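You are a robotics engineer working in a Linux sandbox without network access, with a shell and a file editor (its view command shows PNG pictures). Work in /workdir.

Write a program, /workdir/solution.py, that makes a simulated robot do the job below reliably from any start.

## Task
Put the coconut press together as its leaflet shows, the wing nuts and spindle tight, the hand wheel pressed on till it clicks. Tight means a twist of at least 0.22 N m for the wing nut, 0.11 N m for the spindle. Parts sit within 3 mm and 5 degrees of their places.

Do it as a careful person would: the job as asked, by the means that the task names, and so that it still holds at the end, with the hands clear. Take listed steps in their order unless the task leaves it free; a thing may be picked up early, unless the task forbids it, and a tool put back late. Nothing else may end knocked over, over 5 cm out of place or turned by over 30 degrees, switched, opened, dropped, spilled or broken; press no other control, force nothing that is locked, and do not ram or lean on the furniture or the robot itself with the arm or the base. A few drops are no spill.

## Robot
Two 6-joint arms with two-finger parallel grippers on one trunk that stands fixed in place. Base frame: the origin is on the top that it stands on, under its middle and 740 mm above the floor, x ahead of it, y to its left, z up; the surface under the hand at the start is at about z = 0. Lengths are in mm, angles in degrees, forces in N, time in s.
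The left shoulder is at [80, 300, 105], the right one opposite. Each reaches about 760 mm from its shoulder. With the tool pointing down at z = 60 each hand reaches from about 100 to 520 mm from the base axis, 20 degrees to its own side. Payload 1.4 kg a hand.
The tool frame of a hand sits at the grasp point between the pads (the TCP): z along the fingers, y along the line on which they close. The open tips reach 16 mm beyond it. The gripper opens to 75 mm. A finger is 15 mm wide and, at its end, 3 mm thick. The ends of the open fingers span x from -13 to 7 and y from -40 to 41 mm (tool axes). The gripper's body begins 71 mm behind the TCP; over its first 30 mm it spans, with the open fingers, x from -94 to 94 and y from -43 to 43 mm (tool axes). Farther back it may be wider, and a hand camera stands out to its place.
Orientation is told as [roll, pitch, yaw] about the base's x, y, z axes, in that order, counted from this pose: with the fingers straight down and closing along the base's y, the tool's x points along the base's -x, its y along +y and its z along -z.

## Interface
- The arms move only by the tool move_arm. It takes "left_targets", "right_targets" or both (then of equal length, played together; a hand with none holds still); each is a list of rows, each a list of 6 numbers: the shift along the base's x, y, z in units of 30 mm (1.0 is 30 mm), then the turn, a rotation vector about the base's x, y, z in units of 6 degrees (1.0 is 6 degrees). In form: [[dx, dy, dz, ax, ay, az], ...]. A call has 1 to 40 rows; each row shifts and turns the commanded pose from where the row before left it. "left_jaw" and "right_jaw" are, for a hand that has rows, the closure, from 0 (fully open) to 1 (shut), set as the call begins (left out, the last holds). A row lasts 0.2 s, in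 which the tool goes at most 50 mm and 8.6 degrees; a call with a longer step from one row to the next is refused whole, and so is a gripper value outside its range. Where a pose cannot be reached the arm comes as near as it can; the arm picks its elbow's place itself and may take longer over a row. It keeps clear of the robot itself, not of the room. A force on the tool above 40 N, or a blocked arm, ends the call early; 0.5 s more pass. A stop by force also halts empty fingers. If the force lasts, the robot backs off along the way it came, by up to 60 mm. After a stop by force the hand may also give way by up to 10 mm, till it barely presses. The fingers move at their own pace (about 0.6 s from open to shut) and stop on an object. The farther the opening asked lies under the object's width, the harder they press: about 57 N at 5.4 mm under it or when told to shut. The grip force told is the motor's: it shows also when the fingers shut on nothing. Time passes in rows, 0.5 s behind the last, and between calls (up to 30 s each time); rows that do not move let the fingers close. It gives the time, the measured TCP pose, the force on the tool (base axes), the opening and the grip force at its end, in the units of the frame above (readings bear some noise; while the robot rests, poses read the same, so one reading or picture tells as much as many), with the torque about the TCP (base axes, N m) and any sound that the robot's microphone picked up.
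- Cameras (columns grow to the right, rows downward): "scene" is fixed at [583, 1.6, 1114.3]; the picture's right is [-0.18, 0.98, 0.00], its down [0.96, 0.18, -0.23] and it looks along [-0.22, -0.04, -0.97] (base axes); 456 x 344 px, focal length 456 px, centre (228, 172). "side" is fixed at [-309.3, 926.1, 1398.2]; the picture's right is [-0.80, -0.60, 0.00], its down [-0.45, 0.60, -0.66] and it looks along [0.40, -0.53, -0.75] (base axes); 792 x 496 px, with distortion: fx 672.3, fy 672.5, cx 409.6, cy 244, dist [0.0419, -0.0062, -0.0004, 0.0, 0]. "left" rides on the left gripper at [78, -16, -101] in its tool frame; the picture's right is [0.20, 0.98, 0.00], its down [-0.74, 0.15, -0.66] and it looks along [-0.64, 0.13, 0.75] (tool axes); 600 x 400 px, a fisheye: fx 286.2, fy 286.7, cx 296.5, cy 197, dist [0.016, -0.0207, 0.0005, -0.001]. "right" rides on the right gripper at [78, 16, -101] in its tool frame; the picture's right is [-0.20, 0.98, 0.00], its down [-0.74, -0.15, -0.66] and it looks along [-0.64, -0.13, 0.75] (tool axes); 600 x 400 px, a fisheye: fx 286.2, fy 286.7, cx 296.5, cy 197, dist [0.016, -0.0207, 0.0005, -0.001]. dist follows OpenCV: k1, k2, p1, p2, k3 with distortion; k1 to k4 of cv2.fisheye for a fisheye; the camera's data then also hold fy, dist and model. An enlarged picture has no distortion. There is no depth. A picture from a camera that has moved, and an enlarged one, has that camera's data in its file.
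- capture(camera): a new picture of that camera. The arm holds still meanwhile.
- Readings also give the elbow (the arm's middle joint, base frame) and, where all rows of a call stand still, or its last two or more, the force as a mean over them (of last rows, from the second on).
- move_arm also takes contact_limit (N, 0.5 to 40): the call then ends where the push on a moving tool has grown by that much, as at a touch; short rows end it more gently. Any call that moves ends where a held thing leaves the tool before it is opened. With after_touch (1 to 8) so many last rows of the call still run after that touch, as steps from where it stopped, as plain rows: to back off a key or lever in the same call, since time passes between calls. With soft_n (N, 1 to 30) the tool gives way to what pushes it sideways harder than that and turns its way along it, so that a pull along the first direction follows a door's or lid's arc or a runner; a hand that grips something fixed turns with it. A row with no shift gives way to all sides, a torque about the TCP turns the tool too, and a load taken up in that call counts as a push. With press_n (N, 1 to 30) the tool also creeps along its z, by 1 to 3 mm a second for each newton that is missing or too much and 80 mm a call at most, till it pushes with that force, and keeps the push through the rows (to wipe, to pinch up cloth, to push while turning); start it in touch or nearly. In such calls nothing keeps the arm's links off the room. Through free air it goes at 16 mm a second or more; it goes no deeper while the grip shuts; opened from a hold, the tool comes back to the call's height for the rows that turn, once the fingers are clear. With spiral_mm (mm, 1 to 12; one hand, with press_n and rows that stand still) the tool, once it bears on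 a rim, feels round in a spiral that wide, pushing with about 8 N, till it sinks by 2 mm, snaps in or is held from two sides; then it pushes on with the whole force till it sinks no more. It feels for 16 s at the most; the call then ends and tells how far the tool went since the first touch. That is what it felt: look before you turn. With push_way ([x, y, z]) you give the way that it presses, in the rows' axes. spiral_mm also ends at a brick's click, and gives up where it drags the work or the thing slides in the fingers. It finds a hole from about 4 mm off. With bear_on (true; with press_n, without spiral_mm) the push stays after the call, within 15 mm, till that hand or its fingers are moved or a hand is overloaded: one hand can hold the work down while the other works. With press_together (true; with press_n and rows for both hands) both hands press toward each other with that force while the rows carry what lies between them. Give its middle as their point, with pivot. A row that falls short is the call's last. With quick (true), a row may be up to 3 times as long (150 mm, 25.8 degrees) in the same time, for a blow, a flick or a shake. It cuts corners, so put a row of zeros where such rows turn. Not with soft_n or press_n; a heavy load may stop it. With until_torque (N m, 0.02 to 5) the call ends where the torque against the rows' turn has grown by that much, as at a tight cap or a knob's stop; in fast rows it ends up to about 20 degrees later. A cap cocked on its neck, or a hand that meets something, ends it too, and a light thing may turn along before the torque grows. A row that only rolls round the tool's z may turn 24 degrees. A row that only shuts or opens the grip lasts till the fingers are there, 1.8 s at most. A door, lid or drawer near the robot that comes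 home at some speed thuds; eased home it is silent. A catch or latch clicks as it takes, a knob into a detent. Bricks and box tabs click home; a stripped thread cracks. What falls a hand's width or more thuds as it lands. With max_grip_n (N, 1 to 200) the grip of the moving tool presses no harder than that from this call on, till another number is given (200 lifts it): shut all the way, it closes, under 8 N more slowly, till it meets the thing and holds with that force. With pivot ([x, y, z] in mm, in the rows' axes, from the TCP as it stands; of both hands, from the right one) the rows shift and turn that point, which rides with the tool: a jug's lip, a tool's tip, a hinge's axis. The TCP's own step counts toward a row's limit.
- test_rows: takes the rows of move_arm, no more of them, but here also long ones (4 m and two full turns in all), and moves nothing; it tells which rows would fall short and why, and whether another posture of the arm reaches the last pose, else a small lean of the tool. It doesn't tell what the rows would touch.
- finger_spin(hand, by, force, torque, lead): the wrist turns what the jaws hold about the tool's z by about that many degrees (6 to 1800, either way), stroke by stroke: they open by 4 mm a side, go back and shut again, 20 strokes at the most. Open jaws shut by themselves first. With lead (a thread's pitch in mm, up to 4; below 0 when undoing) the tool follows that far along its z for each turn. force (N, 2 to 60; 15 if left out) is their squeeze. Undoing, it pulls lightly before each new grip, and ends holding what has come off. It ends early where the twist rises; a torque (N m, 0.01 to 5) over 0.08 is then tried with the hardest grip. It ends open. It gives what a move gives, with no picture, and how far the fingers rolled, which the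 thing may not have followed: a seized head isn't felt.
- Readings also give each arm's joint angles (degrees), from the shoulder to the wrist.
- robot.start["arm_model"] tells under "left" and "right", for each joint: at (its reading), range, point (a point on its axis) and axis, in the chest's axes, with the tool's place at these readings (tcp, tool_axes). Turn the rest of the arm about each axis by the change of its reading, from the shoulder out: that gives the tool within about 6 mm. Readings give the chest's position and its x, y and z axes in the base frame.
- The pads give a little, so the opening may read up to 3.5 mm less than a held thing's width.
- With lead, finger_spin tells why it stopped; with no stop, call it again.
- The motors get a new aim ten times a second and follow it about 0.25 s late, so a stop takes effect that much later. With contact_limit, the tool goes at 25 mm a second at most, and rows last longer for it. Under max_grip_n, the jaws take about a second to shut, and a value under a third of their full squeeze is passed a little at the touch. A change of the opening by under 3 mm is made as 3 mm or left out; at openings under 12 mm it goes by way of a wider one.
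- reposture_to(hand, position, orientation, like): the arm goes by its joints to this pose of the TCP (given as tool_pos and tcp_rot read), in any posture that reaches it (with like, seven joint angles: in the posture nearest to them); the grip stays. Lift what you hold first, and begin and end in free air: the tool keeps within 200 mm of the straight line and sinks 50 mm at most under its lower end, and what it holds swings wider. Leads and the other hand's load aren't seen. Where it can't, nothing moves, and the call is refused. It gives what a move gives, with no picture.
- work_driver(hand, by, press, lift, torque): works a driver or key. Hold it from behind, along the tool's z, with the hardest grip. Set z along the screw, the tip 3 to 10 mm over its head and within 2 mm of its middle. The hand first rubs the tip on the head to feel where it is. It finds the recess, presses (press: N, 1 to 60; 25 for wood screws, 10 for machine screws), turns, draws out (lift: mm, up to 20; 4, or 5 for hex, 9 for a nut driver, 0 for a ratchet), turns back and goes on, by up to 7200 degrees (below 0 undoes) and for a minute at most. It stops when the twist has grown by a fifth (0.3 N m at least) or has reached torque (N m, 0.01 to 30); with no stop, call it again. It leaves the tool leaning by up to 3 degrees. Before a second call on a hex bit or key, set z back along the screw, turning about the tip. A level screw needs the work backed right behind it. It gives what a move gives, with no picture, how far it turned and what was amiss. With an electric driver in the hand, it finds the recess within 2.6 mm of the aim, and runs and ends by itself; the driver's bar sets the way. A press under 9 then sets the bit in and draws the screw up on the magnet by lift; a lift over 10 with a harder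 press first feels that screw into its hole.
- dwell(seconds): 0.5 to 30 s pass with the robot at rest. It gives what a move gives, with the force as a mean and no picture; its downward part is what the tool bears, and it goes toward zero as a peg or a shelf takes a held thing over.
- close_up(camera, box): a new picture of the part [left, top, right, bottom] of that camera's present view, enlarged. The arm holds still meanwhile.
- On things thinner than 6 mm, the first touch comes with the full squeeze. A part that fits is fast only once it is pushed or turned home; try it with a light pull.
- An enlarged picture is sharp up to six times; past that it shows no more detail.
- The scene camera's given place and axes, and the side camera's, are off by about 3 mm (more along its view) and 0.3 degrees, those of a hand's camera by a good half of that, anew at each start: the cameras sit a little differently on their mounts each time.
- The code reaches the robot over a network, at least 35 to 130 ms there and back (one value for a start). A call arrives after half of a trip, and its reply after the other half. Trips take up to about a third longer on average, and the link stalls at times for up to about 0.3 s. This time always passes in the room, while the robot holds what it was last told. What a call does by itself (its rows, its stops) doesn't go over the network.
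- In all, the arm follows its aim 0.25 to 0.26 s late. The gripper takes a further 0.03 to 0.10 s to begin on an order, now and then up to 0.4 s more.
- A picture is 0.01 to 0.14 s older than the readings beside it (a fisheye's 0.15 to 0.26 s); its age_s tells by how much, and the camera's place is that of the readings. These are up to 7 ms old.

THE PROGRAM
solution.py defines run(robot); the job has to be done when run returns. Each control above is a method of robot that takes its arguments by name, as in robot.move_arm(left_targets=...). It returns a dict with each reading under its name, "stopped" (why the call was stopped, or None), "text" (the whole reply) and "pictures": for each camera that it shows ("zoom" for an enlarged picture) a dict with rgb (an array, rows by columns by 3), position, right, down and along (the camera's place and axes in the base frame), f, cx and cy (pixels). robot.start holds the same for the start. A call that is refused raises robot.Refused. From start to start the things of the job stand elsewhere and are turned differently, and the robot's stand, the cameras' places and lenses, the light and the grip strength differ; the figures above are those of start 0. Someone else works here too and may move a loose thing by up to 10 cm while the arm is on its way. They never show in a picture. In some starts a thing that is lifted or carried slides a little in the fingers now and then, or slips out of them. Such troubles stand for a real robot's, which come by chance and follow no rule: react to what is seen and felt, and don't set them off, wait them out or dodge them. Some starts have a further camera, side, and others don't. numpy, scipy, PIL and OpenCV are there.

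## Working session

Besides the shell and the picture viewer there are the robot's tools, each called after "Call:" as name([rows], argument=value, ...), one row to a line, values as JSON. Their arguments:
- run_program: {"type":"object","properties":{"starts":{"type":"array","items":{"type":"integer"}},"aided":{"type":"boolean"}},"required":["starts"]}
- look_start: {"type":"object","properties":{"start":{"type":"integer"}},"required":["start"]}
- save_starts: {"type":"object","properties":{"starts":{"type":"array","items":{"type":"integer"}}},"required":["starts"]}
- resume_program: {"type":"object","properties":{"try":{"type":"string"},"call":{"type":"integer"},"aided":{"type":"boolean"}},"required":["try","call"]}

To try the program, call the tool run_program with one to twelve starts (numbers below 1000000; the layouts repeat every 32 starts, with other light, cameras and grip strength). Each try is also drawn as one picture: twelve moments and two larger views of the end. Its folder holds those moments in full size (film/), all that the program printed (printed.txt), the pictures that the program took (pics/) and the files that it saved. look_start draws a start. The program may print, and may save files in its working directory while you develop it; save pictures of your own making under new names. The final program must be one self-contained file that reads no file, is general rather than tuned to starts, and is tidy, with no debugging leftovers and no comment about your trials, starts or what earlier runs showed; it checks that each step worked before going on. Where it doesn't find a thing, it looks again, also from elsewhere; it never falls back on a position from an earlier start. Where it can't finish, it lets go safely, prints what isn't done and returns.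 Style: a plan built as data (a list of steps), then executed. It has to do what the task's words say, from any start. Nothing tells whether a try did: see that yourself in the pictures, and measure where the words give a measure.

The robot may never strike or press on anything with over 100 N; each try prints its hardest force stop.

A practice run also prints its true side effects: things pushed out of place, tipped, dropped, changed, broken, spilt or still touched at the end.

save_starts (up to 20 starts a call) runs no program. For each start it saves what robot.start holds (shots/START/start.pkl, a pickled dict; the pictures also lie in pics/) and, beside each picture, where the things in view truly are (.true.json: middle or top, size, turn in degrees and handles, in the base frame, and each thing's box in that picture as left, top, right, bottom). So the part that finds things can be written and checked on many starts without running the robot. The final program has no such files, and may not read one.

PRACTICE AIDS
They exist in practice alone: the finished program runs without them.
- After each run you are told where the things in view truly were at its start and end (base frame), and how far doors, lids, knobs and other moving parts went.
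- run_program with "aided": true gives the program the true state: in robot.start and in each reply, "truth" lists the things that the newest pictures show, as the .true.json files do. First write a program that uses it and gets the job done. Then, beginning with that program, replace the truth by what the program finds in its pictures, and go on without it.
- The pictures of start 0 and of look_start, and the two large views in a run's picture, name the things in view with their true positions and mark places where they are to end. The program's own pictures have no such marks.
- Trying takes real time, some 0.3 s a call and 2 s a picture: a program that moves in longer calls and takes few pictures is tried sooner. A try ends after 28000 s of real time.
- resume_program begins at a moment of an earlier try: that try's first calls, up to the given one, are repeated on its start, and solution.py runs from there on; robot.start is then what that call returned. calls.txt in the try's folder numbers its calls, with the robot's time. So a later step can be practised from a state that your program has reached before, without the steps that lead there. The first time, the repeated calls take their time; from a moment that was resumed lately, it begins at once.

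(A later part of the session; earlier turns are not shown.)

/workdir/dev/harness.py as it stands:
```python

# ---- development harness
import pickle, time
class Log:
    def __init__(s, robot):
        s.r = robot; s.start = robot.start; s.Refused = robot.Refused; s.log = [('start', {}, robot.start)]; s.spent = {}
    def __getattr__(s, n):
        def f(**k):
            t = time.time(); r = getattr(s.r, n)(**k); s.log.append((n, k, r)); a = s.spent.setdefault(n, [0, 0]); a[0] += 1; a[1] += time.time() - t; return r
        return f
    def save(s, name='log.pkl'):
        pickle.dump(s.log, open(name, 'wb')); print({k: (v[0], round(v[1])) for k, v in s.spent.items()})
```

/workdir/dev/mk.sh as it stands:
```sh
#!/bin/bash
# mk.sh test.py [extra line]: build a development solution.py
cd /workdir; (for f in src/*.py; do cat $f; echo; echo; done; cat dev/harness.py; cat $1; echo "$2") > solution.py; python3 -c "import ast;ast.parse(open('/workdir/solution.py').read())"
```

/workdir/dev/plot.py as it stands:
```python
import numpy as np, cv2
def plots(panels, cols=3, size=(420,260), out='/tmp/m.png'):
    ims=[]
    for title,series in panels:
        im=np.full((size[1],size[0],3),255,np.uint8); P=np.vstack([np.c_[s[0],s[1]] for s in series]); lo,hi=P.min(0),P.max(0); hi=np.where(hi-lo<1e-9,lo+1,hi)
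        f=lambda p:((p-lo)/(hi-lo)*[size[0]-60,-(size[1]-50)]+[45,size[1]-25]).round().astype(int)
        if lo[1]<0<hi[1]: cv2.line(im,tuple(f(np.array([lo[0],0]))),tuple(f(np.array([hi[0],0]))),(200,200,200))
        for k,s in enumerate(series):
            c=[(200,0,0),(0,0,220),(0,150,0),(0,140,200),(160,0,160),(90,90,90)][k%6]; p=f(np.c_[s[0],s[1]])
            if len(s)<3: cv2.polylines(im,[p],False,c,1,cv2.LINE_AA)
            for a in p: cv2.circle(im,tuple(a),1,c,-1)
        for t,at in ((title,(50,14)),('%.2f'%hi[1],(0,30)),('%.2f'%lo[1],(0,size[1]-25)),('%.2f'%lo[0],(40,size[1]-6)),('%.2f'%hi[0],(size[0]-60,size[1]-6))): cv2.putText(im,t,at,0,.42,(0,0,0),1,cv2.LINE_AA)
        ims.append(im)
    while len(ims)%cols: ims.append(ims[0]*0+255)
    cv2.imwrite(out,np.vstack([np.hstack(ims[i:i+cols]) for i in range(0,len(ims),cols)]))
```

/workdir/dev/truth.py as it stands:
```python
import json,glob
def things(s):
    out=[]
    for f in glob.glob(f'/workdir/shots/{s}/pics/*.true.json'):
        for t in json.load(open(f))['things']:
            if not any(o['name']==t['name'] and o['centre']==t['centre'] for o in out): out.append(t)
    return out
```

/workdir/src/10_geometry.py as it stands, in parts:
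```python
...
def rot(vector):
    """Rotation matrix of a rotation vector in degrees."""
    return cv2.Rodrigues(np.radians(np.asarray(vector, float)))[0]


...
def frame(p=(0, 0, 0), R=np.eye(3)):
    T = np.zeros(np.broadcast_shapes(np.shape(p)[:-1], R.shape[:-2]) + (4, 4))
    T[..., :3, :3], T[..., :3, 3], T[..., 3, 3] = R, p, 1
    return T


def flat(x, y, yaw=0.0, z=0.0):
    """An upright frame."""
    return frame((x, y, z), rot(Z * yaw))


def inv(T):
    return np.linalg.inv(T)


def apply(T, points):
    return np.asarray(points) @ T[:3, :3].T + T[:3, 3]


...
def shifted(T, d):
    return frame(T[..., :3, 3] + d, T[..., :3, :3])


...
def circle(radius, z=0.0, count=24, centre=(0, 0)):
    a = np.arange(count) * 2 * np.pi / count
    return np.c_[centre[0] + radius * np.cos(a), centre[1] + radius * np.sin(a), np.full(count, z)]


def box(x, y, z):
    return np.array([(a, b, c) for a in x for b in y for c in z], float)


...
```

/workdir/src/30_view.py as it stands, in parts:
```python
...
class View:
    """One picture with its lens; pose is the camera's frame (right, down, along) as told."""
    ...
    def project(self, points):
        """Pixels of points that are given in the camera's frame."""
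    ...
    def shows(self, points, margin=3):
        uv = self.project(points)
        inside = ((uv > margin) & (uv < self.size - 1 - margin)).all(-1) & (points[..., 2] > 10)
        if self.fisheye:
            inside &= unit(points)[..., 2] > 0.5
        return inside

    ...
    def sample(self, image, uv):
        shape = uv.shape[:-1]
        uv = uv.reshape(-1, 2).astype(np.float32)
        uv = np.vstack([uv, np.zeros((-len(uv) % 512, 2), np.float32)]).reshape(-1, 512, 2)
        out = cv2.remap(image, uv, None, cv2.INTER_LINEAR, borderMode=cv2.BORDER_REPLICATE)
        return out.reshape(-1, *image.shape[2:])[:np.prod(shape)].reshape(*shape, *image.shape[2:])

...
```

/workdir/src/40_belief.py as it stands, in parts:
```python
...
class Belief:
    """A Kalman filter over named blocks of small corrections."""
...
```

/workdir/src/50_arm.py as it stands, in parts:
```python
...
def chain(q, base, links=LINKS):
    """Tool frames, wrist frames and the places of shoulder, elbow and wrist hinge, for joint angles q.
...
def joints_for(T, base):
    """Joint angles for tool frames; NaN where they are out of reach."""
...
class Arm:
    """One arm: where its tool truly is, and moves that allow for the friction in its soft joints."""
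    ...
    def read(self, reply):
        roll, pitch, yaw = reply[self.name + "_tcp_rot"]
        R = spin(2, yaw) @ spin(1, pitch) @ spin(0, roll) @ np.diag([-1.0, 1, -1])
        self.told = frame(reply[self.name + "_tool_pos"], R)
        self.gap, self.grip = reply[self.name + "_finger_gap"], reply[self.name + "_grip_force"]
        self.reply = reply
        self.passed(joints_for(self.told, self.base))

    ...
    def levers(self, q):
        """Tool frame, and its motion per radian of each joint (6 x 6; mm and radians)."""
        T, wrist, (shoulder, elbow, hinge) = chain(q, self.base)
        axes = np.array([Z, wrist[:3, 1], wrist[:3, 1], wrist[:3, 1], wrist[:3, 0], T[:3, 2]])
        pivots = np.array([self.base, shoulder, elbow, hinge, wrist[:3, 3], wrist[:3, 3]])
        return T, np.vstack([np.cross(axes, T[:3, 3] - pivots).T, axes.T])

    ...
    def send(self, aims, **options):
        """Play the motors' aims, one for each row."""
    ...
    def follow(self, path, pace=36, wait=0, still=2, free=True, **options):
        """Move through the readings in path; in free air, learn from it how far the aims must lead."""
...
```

View /tmp/m.png

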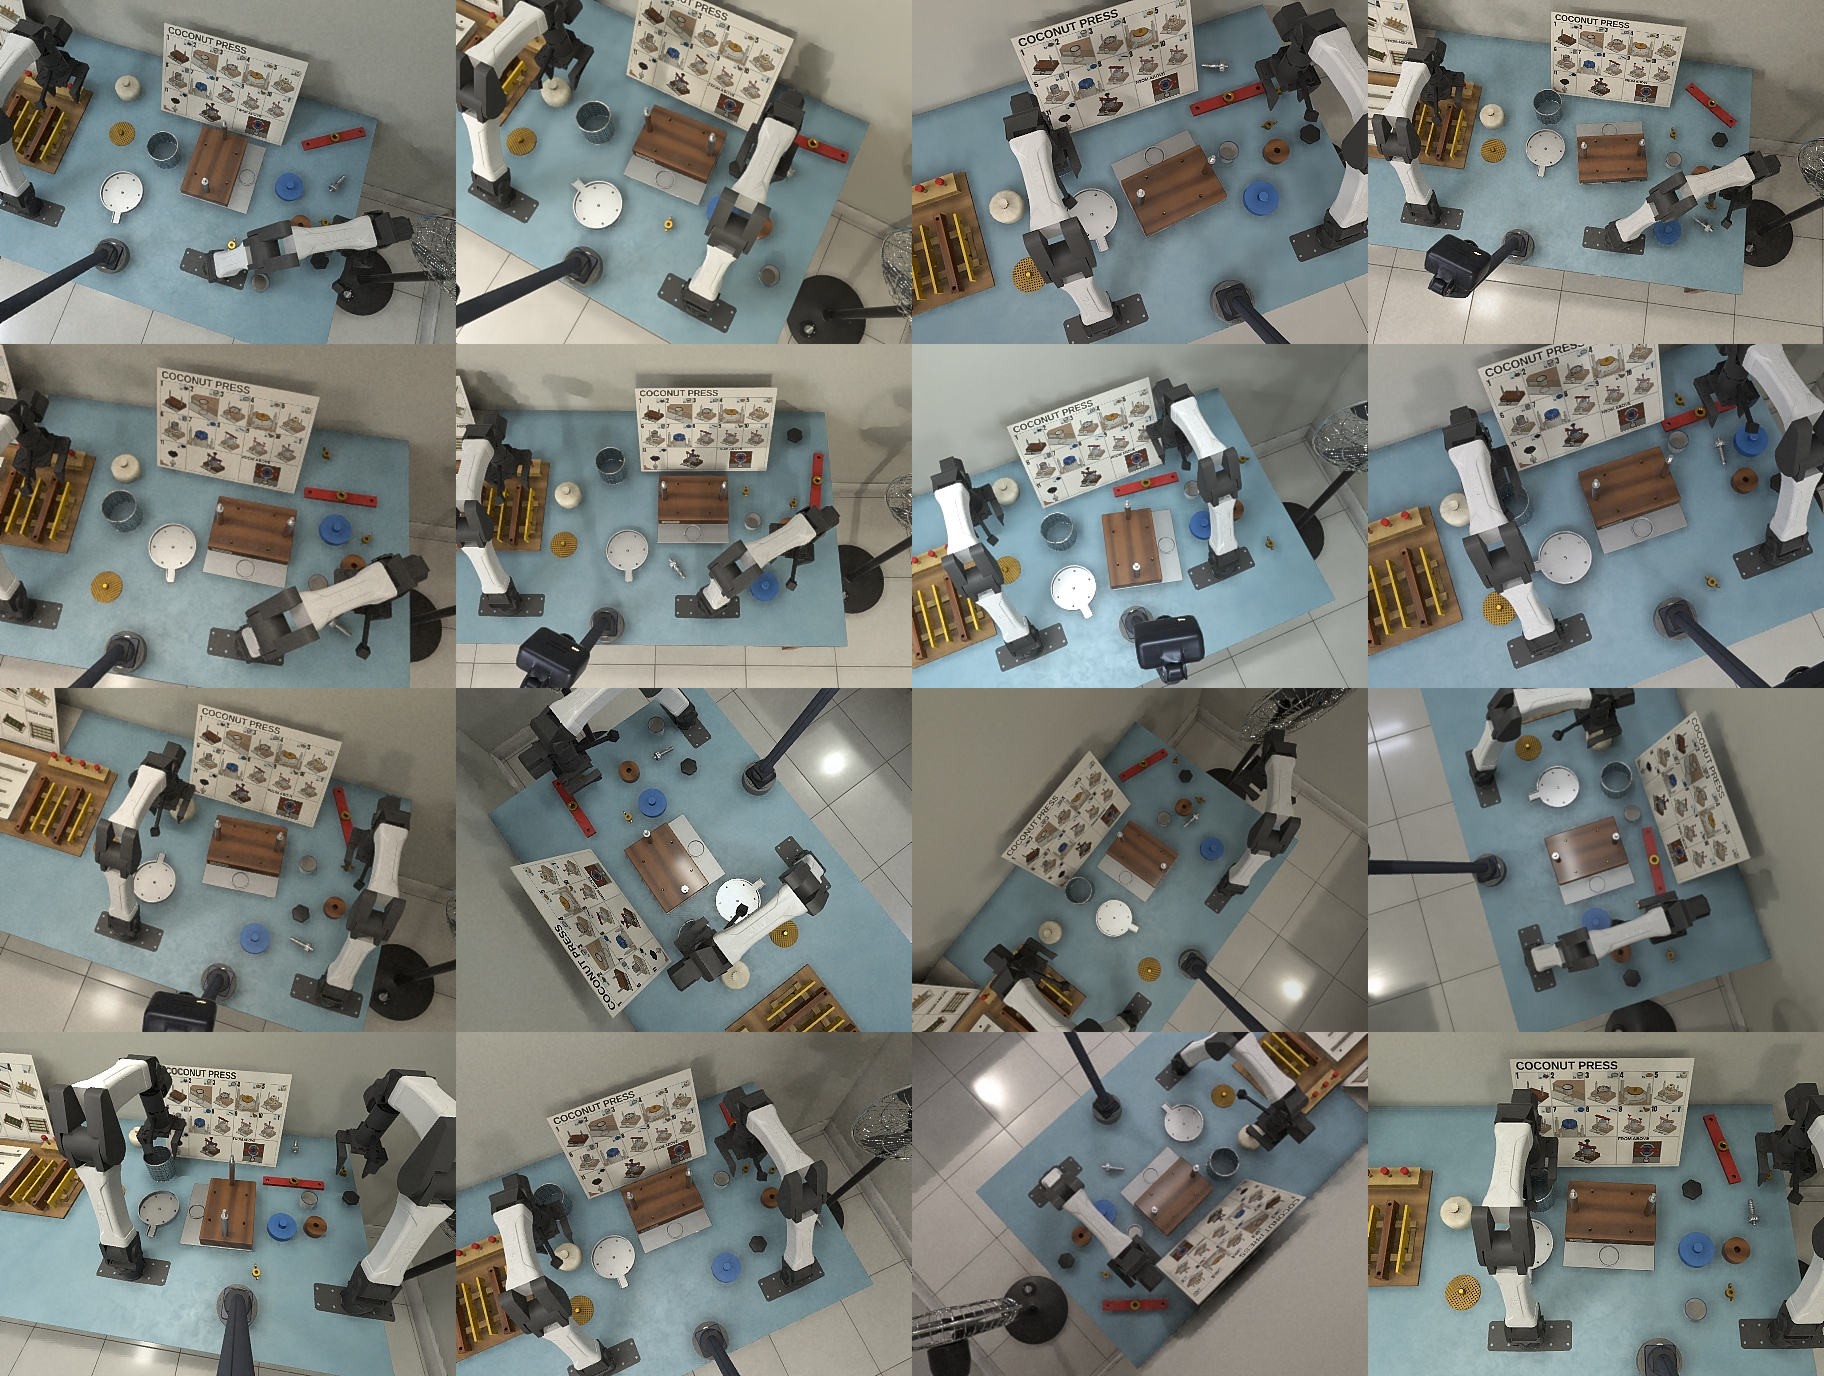

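```bash
cd /workdir; cat > dev/t_stiff.py <<'E'
def run(robot):
    rb = Log(robot); B = Belief(); a = Arm(rb, 'left', B); rec = []
    def note(tag):
        r = a.reply; T, J = a.levers(a.q); w = np.r_[np.array(r.get('left_mean force', r['left_force'])) / 1000, r['left_ft_torque']]
        rec.append((tag, a.aim.copy(), a.q.copy(), J.T @ w, np.array(r['left_force']), a.told[:3, 3].copy(), r['stopped']))
    try:
        for c in (.2, .5, .8, .9, .93, .5, 1):
            a.send([a.aim] * 3, jaw=c); print(c, a.gap, a.grip, a.reply['time'])
        D = np.diag([-1., 1, -1])
        for tilt, side in ((25, 0), (20, 30)):
            R = rot(X * side) @ rot(-Y * tilt) @ D
            a.follow(joints_for(frame((425, 300, 60), R), a.base))
            a.follow(joints_for(frame((425, 300, -5), R), a.base), pace=8, free=False); note('touch')
            a0 = a.aim.copy(); q0 = a.q.copy(); K = np.array([80, 80, 80, 10, 10, 10.])
            for F in (2, 4, 6, 8, 10, 13, 16, 20, 24, 16, 8, 0):
                J = a.levers(q0)[1]; aim = a0 + np.degrees(J[:3].T @ [0, 0, -F / 1000] / K)
                ok = a.send([(a.aim + aim) / 2, aim, aim, aim]); note(F)
                if not ok: print(a.reply['text'][:300]); break
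            a.follow(joints_for(frame((425, 300, 80), R), a.base))
    finally:
        pickle.dump(rec, open('rec.pkl', 'wb')); rb.save()
E
dev/mk.sh dev/t_stiff.py
```

```text
(no output)
```

Call:
run_program(starts=[0])

```text
start 0: the program ran to its end; ended at 52 s after 31 calls; force stops 2, the hardest at 44 N; side effects: none; picture: runs/014_start0/film.png
truly, at the start (base frame, mm): press stand middle [360.0, -46.0, 91.0], turned -88.0 degrees; drip pan middle [319.0, 173.0, 10.0], turned -87.0 degrees; sieve disc middle [278.0, 321.0, 11.0], turned 144.0 degrees; pulp bag middle [545.0, 313.0, 33.0], turned -112.0 degrees; press cylinder middle [477.0, 151.0, 44.0], turned -4.0 degrees; piston middle [401.0, -257.0, 23.0], turned -3.0 degrees; crossbar middle [514.0, -261.0, 11.0], turned -85.0 degrees; enamel beaker middle [322.0, -446.0, 19.0], turned 90.0 degrees; wing nut middle [418.0, -414.0, 12.0], turned -105.0 degrees; wing nut middle [588.0, -306.0, 12.0], turned -75.0 degrees; spindle middle [185.0, -444.0, 12.0], turned -134.0 degrees; hand wheel middle [173.0, -358.0, 13.0], turned -73.0 degrees; spindle block middle [310.0, -360.0, 14.0], turned 90.0 degrees; cross divider middle [340.0, 466.0, 35.0], turned 0.0 degrees; locking peg middle [510.0, 475.0, 46.0], turned 90.0 degrees; end wall middle [340.0, 508.0, 35.0], turned 0.0 degrees
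truly, at the end (base frame, mm): press stand middle [360.0, -46.0, 91.0], turned -88.0 degrees; drip pan middle [319.0, 173.0, 10.0], turned -87.0 degrees; sieve disc middle [278.0, 321.0, 11.0], turned 144.0 degrees; pulp bag middle [545.0, 313.0, 33.0], turned -112.0 degrees; press cylinder middle [477.0, 151.0, 44.0], turned -4.0 degrees; piston middle [401.0, -257.0, 23.0], turned -3.0 degrees; crossbar middle [514.0, -261.0, 11.0], turned -85.0 degrees; enamel beaker middle [322.0, -446.0, 19.0], turned 90.0 degrees; wing nut middle [418.0, -414.0, 12.0], turned -105.0 degrees; wing nut middle [588.0, -306.0, 12.0], turned -75.0 degrees; spindle middle [185.0, -444.0, 12.0], turned -134.0 degrees; hand wheel middle [173.0, -358.0, 13.0], turned -73.0 degrees; spindle block middle [310.0, -360.0, 14.0], turned 90.0 degrees; cross divider middle [340.0, 466.0, 35.0], turned 0.0 degrees; locking peg middle [510.0, 475.0, 46.0], turned 90.0 degrees; end wall middle [340.0, 508.0, 35.0], turned 0.0 degrees
0.2 60.0 0.0 1.2
0.5 37.9 0.1 2.6
0.8 14.9 0.1 3.9
0.9 7.9 0.0 5.3
0.93 5.5 0.0 6.7
0.5 37.4 0.0 8.1
1 0.0 44.1 9.5
time: 28.2
left_tool_pos: [423.8, 297.4, 9.6]
left_tcp_rot: [-0.3, -25.6, 0.5]
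left_force: [-0.9, -0.5, 1.8]
left_mean force: [-6.98, 1.79, 39.8]
left_ft_torque: [-0.04, -0.02, 0.05]
left_finger_gap: 0.0
left_grip_force: 0.1
left_joint angles: [0.3, 12.3, 0.0, 119.2, 22.9, 90.0, 0.7]
left_elbow: [13
time: 49.6
left_tool_pos: [420.4, 299.5, 14.6]
left_tcp_rot: [35.0, -16.3, -12.3]
left_force: [0.0, -0.3, 4.5]
left_mean force: [-6.83, -6.38, 38.24]
left_ft_torque: [-0.08, -0.01, 0.0]
left_finger_gap: 0.0
left_grip_force: 0.0
left_joint angles: [15.4, 21.7, 0.0, 110.7, 33.4, 125.8, 3.7]
left_elbow
{'move_arm': (31, 30)}
```

```bash
cd /workdir; python3 - <<'E'
import pickle,numpy as np
np.set_printoptions(precision=2,suppress=True,linewidth=220)
for tag,aim,q,tau,F,p,st in pickle.load(open('runs/014_start0/rec.pkl','rb')): print(tag,'e',aim-q,'tau',tau,'F',F,'p',p,st)
E
```

```text
touch e [-0.15  3.38  2.28 -4.36 -0.79 -0.72] tau [ 0.19 -6.22 -4.07 -0.23 -0.01  0.1 ] F [-3.6  1.1 19.5] p [424.  299.    9.5] None
2 e [-0.14  3.9   2.63 -3.62 -0.74 -0.62] tau [ 0.22 -6.74 -4.52 -0.38 -0.01  0.13] F [-3.5  1.  21. ] p [423.8 299.    9.4] None
4 e [-0.14  4.36  3.09 -3.02 -0.73 -0.62] tau [ 0.14 -6.82 -3.69  0.31  0.01  0.08] F [-7.   0.5 22. ] p [423.6 299.    9.3] None
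6 e [-0.23  4.88  3.44 -2.27 -0.83 -0.62] tau [-0.06 -7.81 -5.01 -0.25  0.06  0.04] F [-5.8  0.5 24. ] p [423.4 299.3   9.2] None
8 e [-0.17  5.21  3.72 -1.47 -0.84 -0.65] tau [ 0.26 -8.12 -5.29 -0.37 -0.02  0.05] F [-6.7  0.1 25.4] p [422.7 298.9   7.7] None
10 e [-0.16  5.59  3.81 -0.43 -0.83 -0.64] tau [ 0.06 -8.35 -5.49 -0.45  0.04  0.1 ] F [-7.   2.3 24.2] p [421.9 298.8   5.8] None
13 e [-0.2   6.31  4.4   0.58 -0.8  -0.59] tau [ 0.03 -8.95 -5.73 -0.35  0.05  0.04] F [-5.7  0.5 27.1] p [421.5 299.1   5.5] None
16 e [-0.09  7.05  4.62  1.64 -0.79 -0.58] tau [  0.35 -10.24  -6.7   -0.59  -0.07   0.11] F [-7.5  1.8 30.7] p [419.  298.4   3.6] None
20 e [-0.07  8.04  5.41  2.99 -0.77 -0.56] tau [  0.17 -11.2   -7.5   -0.73  -0.03   0.1 ] F [-6.8  0.8 33.9] p [418.5 298.3   3.4] None
24 e [0. 0. 0. 0. 0. 0.] tau [  0.68 -13.04  -8.98  -0.93  -0.26   0.01] F [-0.9 -0.5  1.8] p [423.8 297.4   9.6] stopped in row 4 (left hand): the force on the tool passed its limit at 44 N (the readings are from after the stop); the commanded pose is now the measured one
touch e [ 1.38  2.43  2.34 -6.26  1.96  0.65] tau [-2.81 -5.79 -4.09 -0.13 -0.33  0.06] F [-2.3 -7.2 18.6] p [420.8 300.3  14.7] None
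2 e [ 1.49  3.    2.39 -5.83  3.09  0.28] tau [-2.95 -6.66 -4.52 -0.04 -0.49  0.07] F [-3.1 -8.2 20.5] p [420.6 299.9  14.3] None
4 e [ 1.49  3.5   2.64 -5.68  3.94 -0.01] tau [-2.57 -6.47 -3.68  0.5  -0.66  0.12] F [-4.7 -6.6 21. ] p [420.4 299.5  13.9] None
6 e [ 1.53  3.98  2.93 -5.59  5.   -0.24] tau [-2.34 -7.11 -4.2   0.42 -0.99  0.15] F [-4.8 -6.8 23.1] p [420.2 299.3  13.8] None
8 e [ 1.52  4.4   3.33 -5.61  5.94 -0.53] tau [-2.13 -7.47 -3.99  0.78 -1.2   0.31] F [-7.  -5.7 24.2] p [420.1 299.1  13.6] None
10 e [ 1.55  4.86  3.56 -5.52  6.99 -0.77] tau [-2.63 -8.97 -5.68  0.2  -1.28  0.26] F [-2.9 -7.9 28. ] p [419.5 299.1  13.1] None
13 e [ 1.57  5.13  3.87 -5.33  8.51 -1.27] tau [-2.41 -9.04 -5.62  0.28 -1.52  0.29] F [-4.3 -6.8 29.1] p [418.  299.3   9.9] None
16 e [ 1.55  5.79  4.37 -5.24  9.97 -1.71] tau [-2.12 -9.72 -5.36  0.75 -1.91  0.32] F [-7.4 -6.6 31. ] p [417.8 299.2   9.5] None
20 e [ 1.62  6.66  4.86 -5.18 12.07 -2.17] tau [ -1.9  -10.67  -5.9    0.9   -2.27   0.42] F [-7.5 -5.9 33.8] p [416.3 299.1   8.4] None
24 e [0. 0. 0. 0. 0. 0.] tau [ -2.3  -12.12  -7.19   0.67  -2.48   0.65] F [ 0.  -0.3  4.5] p [420.4 299.5  14.6] stopped in row 4 (left hand): the force on the tool passed its limit at 41 N (the readings are from after the stop); the commanded pose is now the measured one
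```

```bash
cd /workdir; rm -f /tmp/m.png; python3 - <<'E'
import sys; sys.path.insert(0,'dev')
from plot import *
import pickle
for f in ('00_head','10_geometry','40_belief','50_arm'): exec(open('src/%s.py'%f).read())
np.set_printoptions(precision=2,suppress=True,linewidth=220)
R=np.array(pickle.load(open('runs/013_start0/rec.pkl','rb'))).reshape(3,-1,2,6)
L=pickle.load(open('runs/013_start0/log.pkl','rb'))
class S: start=L[0][2]
a=Arm(S,'left',Belief()); T=[];F=[]
for n,k,r in L[1:]:
    a.read(r); J=a.levers(a.q)[1]; T.append(J.T@np.r_[np.array(r['left_force'])/1000,r['left_ft_torque']]); F.append(np.r_[r['left_force'],r['left_ft_torque']])
T=np.array(T).reshape(3,-1,6)[:,1:]; F=np.array(F).reshape(3,-1,6)[:,1:]
plots([('joint %d tau vs e'%j,[(r[:,0,j]-r[:,1,j],t[:,j]) for r,t in zip(R,T)]) for j in range(6)]+[('F %d'%j,[(np.arange(len(t)),t[:,j]) for t in F]) for j in range(6)],size=(500,240))
L=pickle.load(open('runs/014_start0/log.pkl','rb'))
for n,k,r in L[8:20]: print(len(k['left_targets']),r['time'],r['left_force'],r.get('left_mean force'),r['left_ft_torque'],r['left_joint angles'])
print(L[9][2]['text'][-700:])
E
```

```text
13 12.6 [7.4, -0.7, 0.0] [7.61, -0.96, 1.0] [-0.11, 0.12, -0.01] [-0.2, 9.0, 0.0, 110.7, 35.1, 90.0, -0.6]
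13 15.8 [-3.6, 1.1, 19.5] [-3.96, 0.83, 19.26] [-0.1, 0.03, -0.11] [0.2, 12.8, 0.0, 118.5, 23.7, 90.2, 0.4]
4 17.2 [-3.5, 1.0, 21.0] [-3.95, 0.99, 20.61] [-0.11, -0.03, -0.14] [0.2, 12.7, 0.0, 118.6, 23.5, 90.3, 0.5]
4 18.6 [-7.0, 0.5, 22.0] [-7.22, 0.68, 21.68] [-0.1, -0.06, -0.1] [0.2, 12.8, 0.0, 118.6, 23.6, 90.3, 0.4]
4 19.9 [-5.8, 0.5, 24.0] [-5.39, 0.0, 24.16] [-0.04, -0.03, -0.06] [0.1, 12.7, 0.0, 118.6, 23.6, 90.2, 0.5]
4 21.3 [-6.7, 0.1, 25.4] [-5.3, 0.92, 24.88] [-0.12, -0.11, -0.07] [0.2, 12.9, 0.0, 118.8, 23.5, 90.3, 0.5]
4 22.7 [-7.0, 2.3, 24.2] [-5.22, 0.52, 25.49] [-0.09, -0.15, -0.12] [0.3, 13.0, 0.0, 119.1, 23.2, 90.3, 0.5]
4 24.2 [-5.7, 0.5, 27.1] [-6.13, 0.28, 27.56] [-0.08, -0.15, -0.07] [0.2, 13.1, 0.0, 119.1, 23.3, 90.2, 0.5]
4 25.6 [-7.5, 1.8, 30.7] [-6.52, 1.31, 31.22] [-0.12, -0.32, -0.11] [0.3, 13.1, 0.0, 119.4, 23.3, 90.2, 0.5]
4 26.9 [-6.8, 0.8, 33.9] [-6.47, 0.77, 34.21] [-0.07, -0.28, -0.1] [0.3, 13.1, 0.0, 119.5, 23.4, 90.2, 0.5]
4 28.2 [-0.9, -0.5, 1.8] [-6.98, 1.79, 39.8] [-0.04, -0.02, 0.05] [0.3, 12.3, 0.0, 119.2, 22.9, 90.0, 0.7]
9 30.6 [1.5, 0.0, -4.2] [0.29, -0.54, -4.25] [0.1, -0.07, 0.04] [-0.4, 8.1, 0.0, 108.6, 40.7, 89.9, -0.5]
mean force: [-3.96, 0.83, 19.26]
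left_ft_torque: [-0.1, 0.03, -0.11]
left_finger_gap: 0.0
left_grip_force: 43.4
left_joint angles: [0.2, 12.8, 0.0, 118.5, 23.7, 90.2, 0.4]
left_elbow: [139.0, 299.9, 362.1]
right_tool_pos: [236.2, -494.0, 121.9]
right_tcp_rot: [0.7, 1.1, -1.0]
right_force: [-0.1, 0.4, 0.2]
right_mean force: [-0.32, 0.12, -0.32]
right_ft_torque: [-0.04, 0.02, 0.0]
right_finger_gap: 74.9
right_grip_force: 0.1
right_joint angles: [-41.4, 5.9, 0.0, 99.4, 76.0, 90.2, -40.4]
right_elbow: [95.1, -331.1, 367.9]
left joints allow a turn about the tool's z of: [120.0, -120.0]
chest position: [0.0, 0.0, 105.1]
chest axes: [[1.0, 0.0, 0.0003], [0.0, 1.0, 0.0002], [-0.0003, -0.0002, 1.0]]
```

View /tmp/m.png

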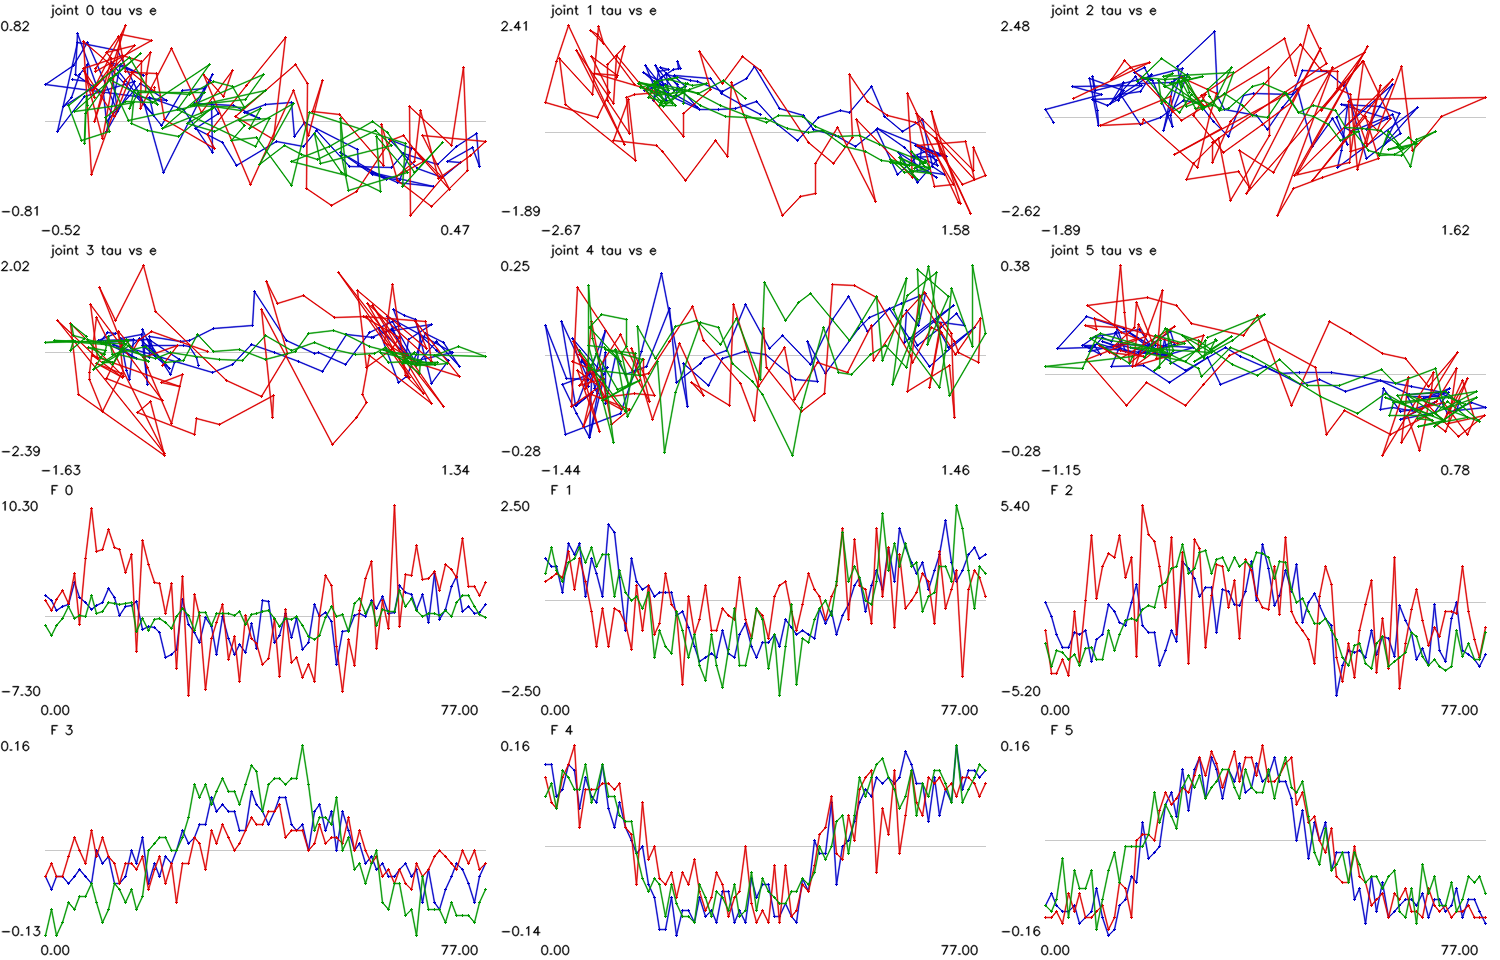

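```bash
cd /workdir; cat > dev/t_stiff.py <<'E'
def run(robot):
    rb = Log(robot); B = Belief(); a = Arm(rb, 'left', B); rec = []
    def note(tag):
        r = a.reply
        rec.append((tag, a.aim.copy(), a.q.copy(), chain(a.aim, a.base)[0][:3, 3], np.array(r.get('left_mean force', r['left_force'])), a.told[:3, 3].copy(), r['left_ft_torque']))
    try:
        a.send([a.aim] * 3, jaw=1)
        D = np.diag([-1., 1, -1])
        for tilt, side in ((30, 0),):
            R = rot(X * side) @ rot(-Y * tilt) @ D
            a.follow(joints_for(frame((440, 300, 70), R), a.base))
            a.follow(joints_for(frame((440, 300, 32), R), a.base), pace=8)
            T = chain(a.aim, a.base)[0]
            for dz in list(range(0, 42, 2)) + [40] * 4 + list(range(36, -20, -4)):
                aim = joints_for(shifted(T, -Z * dz), a.base)
                a.send([aim] * 3); note(dz)
            a.follow(joints_for(frame((440, 300, 70), R), a.base))
            a.follow(joints_for(frame((440, 300, 32), R), a.base), pace=8)
            T = chain(a.aim, a.base)[0]
            a.send([joints_for(shifted(T, -Z * dz), a.base) for dz in range(2, 50, 2)], contact_limit=3); note('cl'); print(a.reply['stopped'])
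            for k in range(2): a.send([a.aim] * 3); note('still')
            for n in (4, 10):
                r = rb.move_arm(left_targets=[[0] * 6] * 10, press_n=n, push_way=[0, 0, -1]); a.read(r); note('press'); print(r['stopped'], r['text'][-300:])
                for k in range(2): a.send([a.aim] * 3); note('still')
            a.follow(joints_for(frame((440, 300, 70), R), a.base), free=False); note('up')
    finally:
        pickle.dump(rec, open('rec.pkl', 'wb')); rb.save()
E
dev/mk.sh dev/t_stiff.py
```

```text
(no output)
```

Call:
run_program(starts=[0])

```text
start 0: the program ran to its end; ended at 76 s after 54 calls; force stops 0; side effects: none; picture: runs/015_start0/film.png
truly, at the start (base frame, mm): press stand middle [360.0, -46.0, 91.0], turned -88.0 degrees; drip pan middle [319.0, 173.0, 10.0], turned -87.0 degrees; sieve disc middle [278.0, 321.0, 11.0], turned 144.0 degrees; pulp bag middle [545.0, 313.0, 33.0], turned -112.0 degrees; press cylinder middle [477.0, 151.0, 44.0], turned -4.0 degrees; piston middle [401.0, -257.0, 23.0], turned -3.0 degrees; crossbar middle [514.0, -261.0, 11.0], turned -85.0 degrees; enamel beaker middle [322.0, -446.0, 19.0], turned 90.0 degrees; wing nut middle [418.0, -414.0, 12.0], turned -105.0 degrees; wing nut middle [588.0, -306.0, 12.0], turned -75.0 degrees; spindle middle [185.0, -444.0, 12.0], turned -134.0 degrees; hand wheel middle [173.0, -358.0, 13.0], turned -73.0 degrees; spindle block middle [310.0, -360.0, 14.0], turned 90.0 degrees; cross divider middle [340.0, 466.0, 35.0], turned 0.0 degrees; locking peg middle [510.0, 475.0, 46.0], turned 90.0 degrees; end wall middle [340.0, 508.0, 35.0], turned 0.0 degrees
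truly, at the end (base frame, mm): press stand middle [360.0, -46.0, 91.0], turned -88.0 degrees; drip pan middle [319.0, 173.0, 10.0], turned -87.0 degrees; sieve disc middle [278.0, 321.0, 11.0], turned 144.0 degrees; pulp bag middle [545.0, 313.0, 33.0], turned -112.0 degrees; press cylinder middle [477.0, 151.0, 44.0], turned -4.0 degrees; piston middle [401.0, -257.0, 23.0], turned -3.0 degrees; crossbar middle [514.0, -261.0, 11.0], turned -85.0 degrees; enamel beaker middle [322.0, -446.0, 19.0], turned 90.0 degrees; wing nut middle [418.0, -414.0, 12.0], turned -105.0 degrees; wing nut middle [588.0, -306.0, 12.0], turned -75.0 degrees; spindle middle [185.0, -444.0, 12.0], turned -134.0 degrees; hand wheel middle [173.0, -358.0, 13.0], turned -73.0 degrees; spindle block middle [310.0, -360.0, 14.0], turned 90.0 degrees; locking peg middle [510.0, 475.0, 46.0], turned 90.0 degrees; cross divider middle [340.0, 466.0, 35.0], turned 0.0 degrees; end wall middle [340.0, 508.0, 35.0], turned 0.0 degrees
stopped in row 15 (left hand): the force on the tool changed by as much as was asked; the commanded pose now lies on the row's line, as far along as the tool got
None 74.9
right_grip_force: 0.1
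right_joint angles: [-41.4, 5.9, 0.0, 99.4, 76.0, 90.2, -40.4]
right_elbow: [95.1, -331.1, 367.9]
left joints allow a turn about the tool's z of: [120.0, -120.0]
chest position: [0.0, 0.0, 105.1]
chest axes: [[1.0, 0.0, 0.0001], [0.0, 1.0, 0.0001], [-0.0001, -0.0001, 1.0]]
None 74.9
right_grip_force: 0.0
right_joint angles: [-41.4, 5.9, 0.0, 99.4, 76.0, 90.2, -40.4]
right_elbow: [95.1, -331.1, 367.9]
left joints allow a turn about the tool's z of: [120.0, -120.0]
chest position: [0.0, 0.0, 105.1]
chest axes: [[1.0, 0.0, 0.0002], [0.0, 1.0, 0.0001], [-0.0002, -0.0001, 1.0]]
{'move_arm': (54, 44)}
```

```bash
cd /workdir; python3 - <<'E'
import pickle,numpy as np
np.set_printoptions(precision=1,suppress=True,linewidth=220)
for tag,aim,q,pa,F,p,t in pickle.load(open('runs/015_start0/rec.pkl','rb')): print(tag,'e',(aim-q)[1:4],'q',q[1:4],'aim',pa[[0,2]],'p',p[[0,2]],'F',F[[0,2]],t[1])
E
```

```text
0 e [ 1.3  0.8 -1.4] q [ 10.6 117.6  22.3] aim [437.3  19. ] p [438.3  29.3] F [-0.4  3.4] 0.15
2 e [ 1.1  1.  -1.3] q [ 11.  117.7  21.7] aim [437.3  17. ] p [439.7  27.2] F [0.2 3.7] 0.13
4 e [ 1.   0.9 -1.2] q [ 11.3 118.   21.2] aim [437.3  15. ] p [439.4  24.5] F [-0.1  3.4] 0.1
6 e [ 1.1  1.  -1.4] q [ 11.4 118.2  20.9] aim [437.3  13. ] p [439.3  23.2] F [0.2 3.3] 0.09
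8 e [ 1.   0.9 -1.1] q [ 11.7 118.5  20.2] aim [437.3  11. ] p [439.8  20.5] F [-0.3  3.2] 0.13
10 e [ 1.   1.  -1.3] q [ 11.9 118.6  19.9] aim [437.3   9. ] p [440.2  19.1] F [-0.2  3.6] 0.14
12 e [ 1.2  1.1 -1.5] q [ 11.9 118.8  19.6] aim [437.3   7. ] p [439.8  18.2] F [-0.1  3.5] 0.11
14 e [ 1.   1.1 -1.3] q [ 12.4 119.   19. ] aim [437.3   5. ] p [440.5  15.1] F [0.1 3.6] 0.1
16 e [ 1.1  0.9 -1.1] q [ 12.6 119.5  18.4] aim [437.3   3. ] p [440.   12.6] F [-0.4  3.7] 0.1
18 e [ 1.   1.  -1.2] q [ 12.9 119.5  18. ] aim [437.3   1. ] p [440.6  10.8] F [0.1 3.8] 0.06
20 e [ 1.   1.1 -1.5] q [ 13.1 119.7  17.8] aim [437.3  -1. ] p [440.    8.7] F [-0.5  4.8] 0.09
22 e [ 1.3  1.2 -1.7] q [ 13.1 119.8  17.6] aim [437.3  -3. ] p [440.    8.6] F [-1.3  7.2] 0.07
24 e [ 1.5  1.4 -2.2] q [ 13.1 119.8  17.6] aim [437.3  -5. ] p [440.    8.6] F [-1.3  8.7] 0.08
26 e [ 1.7  1.6 -2.6] q [ 13.1 119.9  17.6] aim [437.3  -7. ] p [440.    8.5] F [-2.2 10.4] 0.08
28 e [ 2.   1.8 -3.1] q [ 13.1 119.9  17.6] aim [437.3  -9. ] p [440.    8.5] F [-2.6 12.1] 0.03
30 e [ 2.2  2.  -3.5] q [ 13.1 119.9  17.5] aim [437.3 -11. ] p [440.    8.4] F [-3.  13.6] 0.09
32 e [ 2.5  2.2 -4. ] q [ 13.1 119.9  17.5] aim [437.3 -13. ] p [440.    8.4] F [-3.1 14.9] 0.07
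34 e [ 2.7  2.4 -4.4] q [ 13.1 119.9  17.5] aim [437.3 -15. ] p [440.    8.3] F [-3.2 16.3] 0.06
36 e [ 3.   2.5 -4.8] q [ 13.  120.   17.4] aim [437.3 -17. ] p [440.    8.3] F [-4.3 17.4] 0.04
38 e [ 3.4  2.6 -5. ] q [ 13.  120.2  17.2] aim [437.3 -19. ] p [439.9   8.2] F [-5.3 18.8] 0.07
40 e [ 3.6  2.8 -5.5] q [ 13.  120.2  17.2] aim [437.3 -21. ] p [439.9   8.2] F [-5.6 19.7] 0.03
40 e [ 3.7  2.7 -5.5] q [ 12.9 120.2  17.2] aim [437.3 -21. ] p [439.8   8.3] F [-5.9 19.6] 0.03
40 e [ 3.7  2.7 -5.5] q [ 12.9 120.2  17.2] aim [437.3 -21. ] p [439.8   8.3] F [-5.7 19.6] 0.03
40 e [ 3.7  2.6 -5.4] q [ 12.9 120.3  17.1] aim [437.3 -21. ] p [439.8   8.3] F [-5.9 19.4] 0.05
40 e [ 3.7  2.6 -5.4] q [ 12.9 120.3  17.1] aim [437.3 -21. ] p [439.8   8.3] F [-5.9 19.4] 0.1
36 e [ 3.2  2.2 -4.5] q [ 12.8 120.3  17.1] aim [437.3 -17. ] p [439.8   8.4] F [-5.5 17.2] 0.03
32 e [ 2.7  1.8 -3.5] q [ 12.8 120.3  17.1] aim [437.3 -13. ] p [439.8   8.4] F [-5.5 15.4] 0.07
28 e [ 2.2  1.4 -2.6] q [ 12.8 120.3  17.1] aim [437.3  -9. ] p [439.8   8.5] F [-4.7 12.7] -0.02
24 e [ 1.7  1.  -1.7] q [ 12.8 120.3  17.1] aim [437.3  -5. ] p [439.8   8.6] F [-4.4  9.9] -0.13
20 e [ 1.3  0.6 -0.8] q [ 12.8 120.2  17.1] aim [437.3  -1. ] p [439.8   8.7] F [-4.3  6.8] -0.13
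16 e [0.8 0.1 0.1] q [ 12.8 120.2  17.2] aim [437.3   3. ] p [439.8   8.8] F [-3.8  3.3] -0.15
12 e [ 0.4 -0.3  0.9] q [ 12.8 120.2  17.2] aim [437.3   7. ] p [439.7   9. ] F [-3.4  0.1] -0.1
8 e [-0.  -0.8  1.7] q [ 12.7 120.2  17.4] aim [437.3  11. ] p [439.3   9.1] F [-3.6 -1.9] -0.11
4 e [-0.5 -0.8  1.2] q [ 12.8 119.7  18.8] aim [437.3  15. ] p [436.4   9.3] F [-3.1 -2.4] -0.12
0 e [-0.9 -1.   0.9] q [ 12.8 119.4  20.1] aim [437.3  19. ] p [433.4   9.6] F [-2.3 -3.4] -0.13
-4 e [-1.2 -0.9  0.6] q [ 12.7 118.7  21.2] aim [437.3  23. ] p [432.7  11.6] F [-1. -4.] -0.1
-8 e [-1.6 -1.   0.8] q [ 12.7 118.3  22. ] aim [437.3  27. ] p [432.3  13. ] F [-0.3 -4.5] -0.12
-12 e [-1.7 -1.1  0.8] q [ 12.5 117.8  22.9] aim [437.3  31. ] p [431.7  15.8] F [ 0.4 -4.8] -0.07
-16 e [-1.8 -0.9  0.8] q [ 12.2 117.1  23.8] aim [437.3  35. ] p [432.8  20.3] F [ 0.2 -4.3] -0.13
cl e [0. 0. 0.] q [ 13.2 119.6  17.3] aim [442.1   8.9] p [442.1   8.9] F [-1.6  1.8] -0.08
still e [ 0. -0.  0.] q [ 13.2 119.6  17.3] aim [442.1   8.9] p [442.1   8.9] F [-0.8  1.1] -0.06
still e [ 0.  0. -0.] q [ 13.2 119.6  17.3] aim [442.1   8.9] p [442.1   9. ] F [-0.3  0.3] -0.04
press e [-0. -0.  0.] q [ 13.3 119.7  17.3] aim [442.1   8.9] p [442.1   8.7] F [-0.8  6.7] 0.13
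still e [-0. -0.  0.] q [ 13.3 119.7  17.3] aim [442.1   8.9] p [442.1   8.7] F [-1.   8.5] 0.07
still e [-0. -0.  0.] q [ 13.3 119.7  17.3] aim [442.1   8.9] p [442.1   8.7] F [-0.9  8.6] 0.09
press e [-0.  -0.   0.1] q [ 13.3 119.7  17.2] aim [442.1   8.9] p [442.1   8.5] F [-1.9 12.3] 0.06
still e [-0.  -0.   0.1] q [ 13.3 119.7  17.2] aim [442.1   8.9] p [442.1   8.5] F [-2.1 13.3] 0.05
still e [ 0.  -0.2  0.2] q [ 13.2 119.8  17.1] aim [442.1   8.9] p [442.1   8.5] F [-2.3 13. ] 0.05
up e [-2.5 -4.6  5.3] q [  8.4 115.1  26.8] aim [441.9  85.2] p [437.2  51. ] F [ 0.3 -4.7] -0.12
```

```bash
cd /workdir
rm -f /tmp/m.png; cat > dev/colours.py <<'E'
import sys,pickle; sys.path.insert(0,'/workdir/dev')
for f in ('00_head','10_geometry','20_parts','30_view'): exec(open('/workdir/src/%s.py'%f).read())
import truth
from plot import plots
np.set_printoptions(precision=2,suppress=True,linewidth=200)
M={'press stand':np.r_[circle(40,52,8)+[0,29,0]],'drip pan':circle(35,3,8)+[0,16,0],'sieve disc':circle(25,3,8),'pulp bag':circle(24,49,8),'press cylinder':circle(30,87,8),'piston':circle(28,26,8),'enamel beaker':circle(12,38,8),
 'spindle block':circle(20,28,8),'wing nut':circle(7.5,16,8),'crossbar':box((-60,-40,40,60),(-5,5),(11.6,)),'hand wheel':circle(14,25,8),'spindle':circle(3,12,4)}
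D={k:[] for k in M}; D['table']=[]; D['plate']=[]
for s in range(32):
    d=pickle.load(open(f'/workdir/shots/{s}/start.pkl','rb'))
    for cam in ('scene','side'):
        if cam not in d['pictures']: continue
        v=View(d['pictures'][cam],cam); L=np.log(cv2.GaussianBlur(v.rgb.astype(np.float32),(0,0),.6)+8); F=np.dstack([L[...,0]-L[...,2],L[...,1]-(L[...,0]+L[...,2])/2,L.mean(2)])
        g=box(np.arange(100,560,10),np.arange(-450,450,10),(0,)); P=apply(inv(v.pose),g); f=v.sample(F,v.project(P[v.shows(P)]))
        cold=f[f[:,0]<np.percentile(f[:,0],50)]; t=np.median(cold,0)
        if s<6: print(s,cam,t)
        k=np.abs(f[:,0]-t[0])<.2; D['table']+=list((f[k]-t)[::60])
        for o in truth.things(s):
            if o['name'] in M:
                P=apply(inv(v.pose)@flat(*o['centre'][:2],o['yaw']),M[o['name']])
                if v.shows(P).all(): D[o['name']].append(np.median(v.sample(F,v.project(P)),0)-t)
                if o['name']=='press stand':
                    P=apply(inv(v.pose)@flat(*o['centre'][:2],o['yaw']),box((-80,-50,50,80),(-90,),(4,))); D['plate'].append(np.median(v.sample(F,v.project(P)),0)-t)
for k,a in D.items(): a=np.array(a); print('%-15s'%k,len(a),'10%',np.percentile(a,15,0),'med',np.median(a,0),'85%',np.percentile(a,85,0))
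E
python3 dev/colours.py; python3 - <<'E'
import sys; sys.path.insert(0,'/workdir/dev')
import truth
for s in range(32):
    o=[(t['name'],t['centre'],t['yaw'],t['size']) for t in truth.things(s) if 'fan' in t['name'] or 'leaflet' in t['name']]
    if o: print(s,o)
E
```

```text
0 scene [-0.28  0.07  4.79]
0 side [-0.28  0.07  4.77]
1 scene [-0.24  0.06  4.93]
1 side [-0.35  0.07  4.79]
2 scene [-0.28  0.08  4.72]
2 side [-0.26  0.08  4.79]
3 scene [-0.18  0.07  4.94]
3 side [-0.16  0.09  4.83]
4 scene [-0.17  0.07  4.98]
4 side [-0.19  0.06  4.76]
5 scene [-0.21  0.05  4.81]
5 side [-0.23  0.06  4.55]
press stand     64 10% [ 0.49 -0.08 -0.5 ] med [ 0.8  -0.07 -0.44] 85% [ 0.95 -0.05 -0.28]
drip pan        64 10% [ 0.22 -0.05 -0.03] med [ 0.26 -0.05  0.25] 85% [ 0.28 -0.04  0.52]
sieve disc      64 10% [ 0.98  0.11 -0.37] med [ 1.08  0.15 -0.26] 85% [ 1.11  0.16 -0.08]
pulp bag        64 10% [ 0.3  -0.03 -0.57] med [ 0.37 -0.02  0.24] 85% [ 0.39 -0.02  0.42]
press cylinder  64 10% [ 0.01 -0.05 -1.01] med [ 0.09 -0.02 -0.75] 85% [ 0.26 -0.   -0.43]
piston          64 10% [-0.62 -0.07 -0.42] med [-0.54 -0.05 -0.27] 85% [-0.33 -0.04 -0.16]
enamel beaker   64 10% [ 0.27 -0.04 -0.67] med [ 0.33 -0.04 -0.32] 85% [ 0.35 -0.03 -0.18]
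spindle block   46 10% [ 0.76 -0.07 -0.71] med [ 0.9  -0.06 -0.63] 85% [ 1.01 -0.05 -0.44]
wing nut        128 10% [ 0.32  0.   -0.89] med [ 0.74  0.08 -0.63] 85% [ 1.08  0.19 -0.28]
crossbar        64 10% [ 0.85 -0.48 -0.82] med [ 1.26 -0.46 -0.71] 85% [ 1.31 -0.28 -0.54]
hand wheel      64 10% [ 0.23 -0.05 -1.21] med [ 0.26 -0.04 -1.09] 85% [ 0.27 -0.03 -0.81]
spindle         64 10% [ 0.13 -0.05 -0.56] med [ 0.2  -0.04 -0.22] 85% [ 0.25 -0.02  0.  ]
table           2516 10% [-0.02 -0.01 -0.27] med [ 0.01 -0.   -0.01] 85% [0.06 0.01 0.15]
plate           64 10% [ 0.23 -0.05 -0.15] med [ 0.25 -0.05  0.11] 85% [ 0.28 -0.04  0.32]
5 [('press leaflet', [644.0, 75.0, 133.0], -90.0, [420.0, 193.0, 265.0])]
6 [('press leaflet', [594.0, 75.0, 133.0], -90.0, [420.0, 193.0, 265.0])]
14 [('press leaflet', [597.0, 92.0, 133.0], -90.0, [420.0, 193.0, 265.0])]
16 [('press leaflet', [644.0, 75.0, 133.0], -90.0, [420.0, 193.0, 265.0])]
17 [('press leaflet', [644.0, 75.0, 133.0], -90.0, [420.0, 193.0, 265.0])]
18 [('press leaflet', [594.0, 125.0, 133.0], -90.0, [420.0, 193.0, 265.0])]
19 [('press leaflet', [644.0, 75.0, 133.0], -90.0, [420.0, 193.0, 265.0])]
25 [('press leaflet', [594.0, 125.0, 133.0], -90.0, [420.0, 193.0, 265.0])]
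30 [('press leaflet', [647.0, 84.0, 133.0], -89.0, [420.0, 193.0, 265.0])]
31 [('press leaflet', [594.0, 125.0, 133.0], -90.0, [420.0, 193.0, 265.0])]
```

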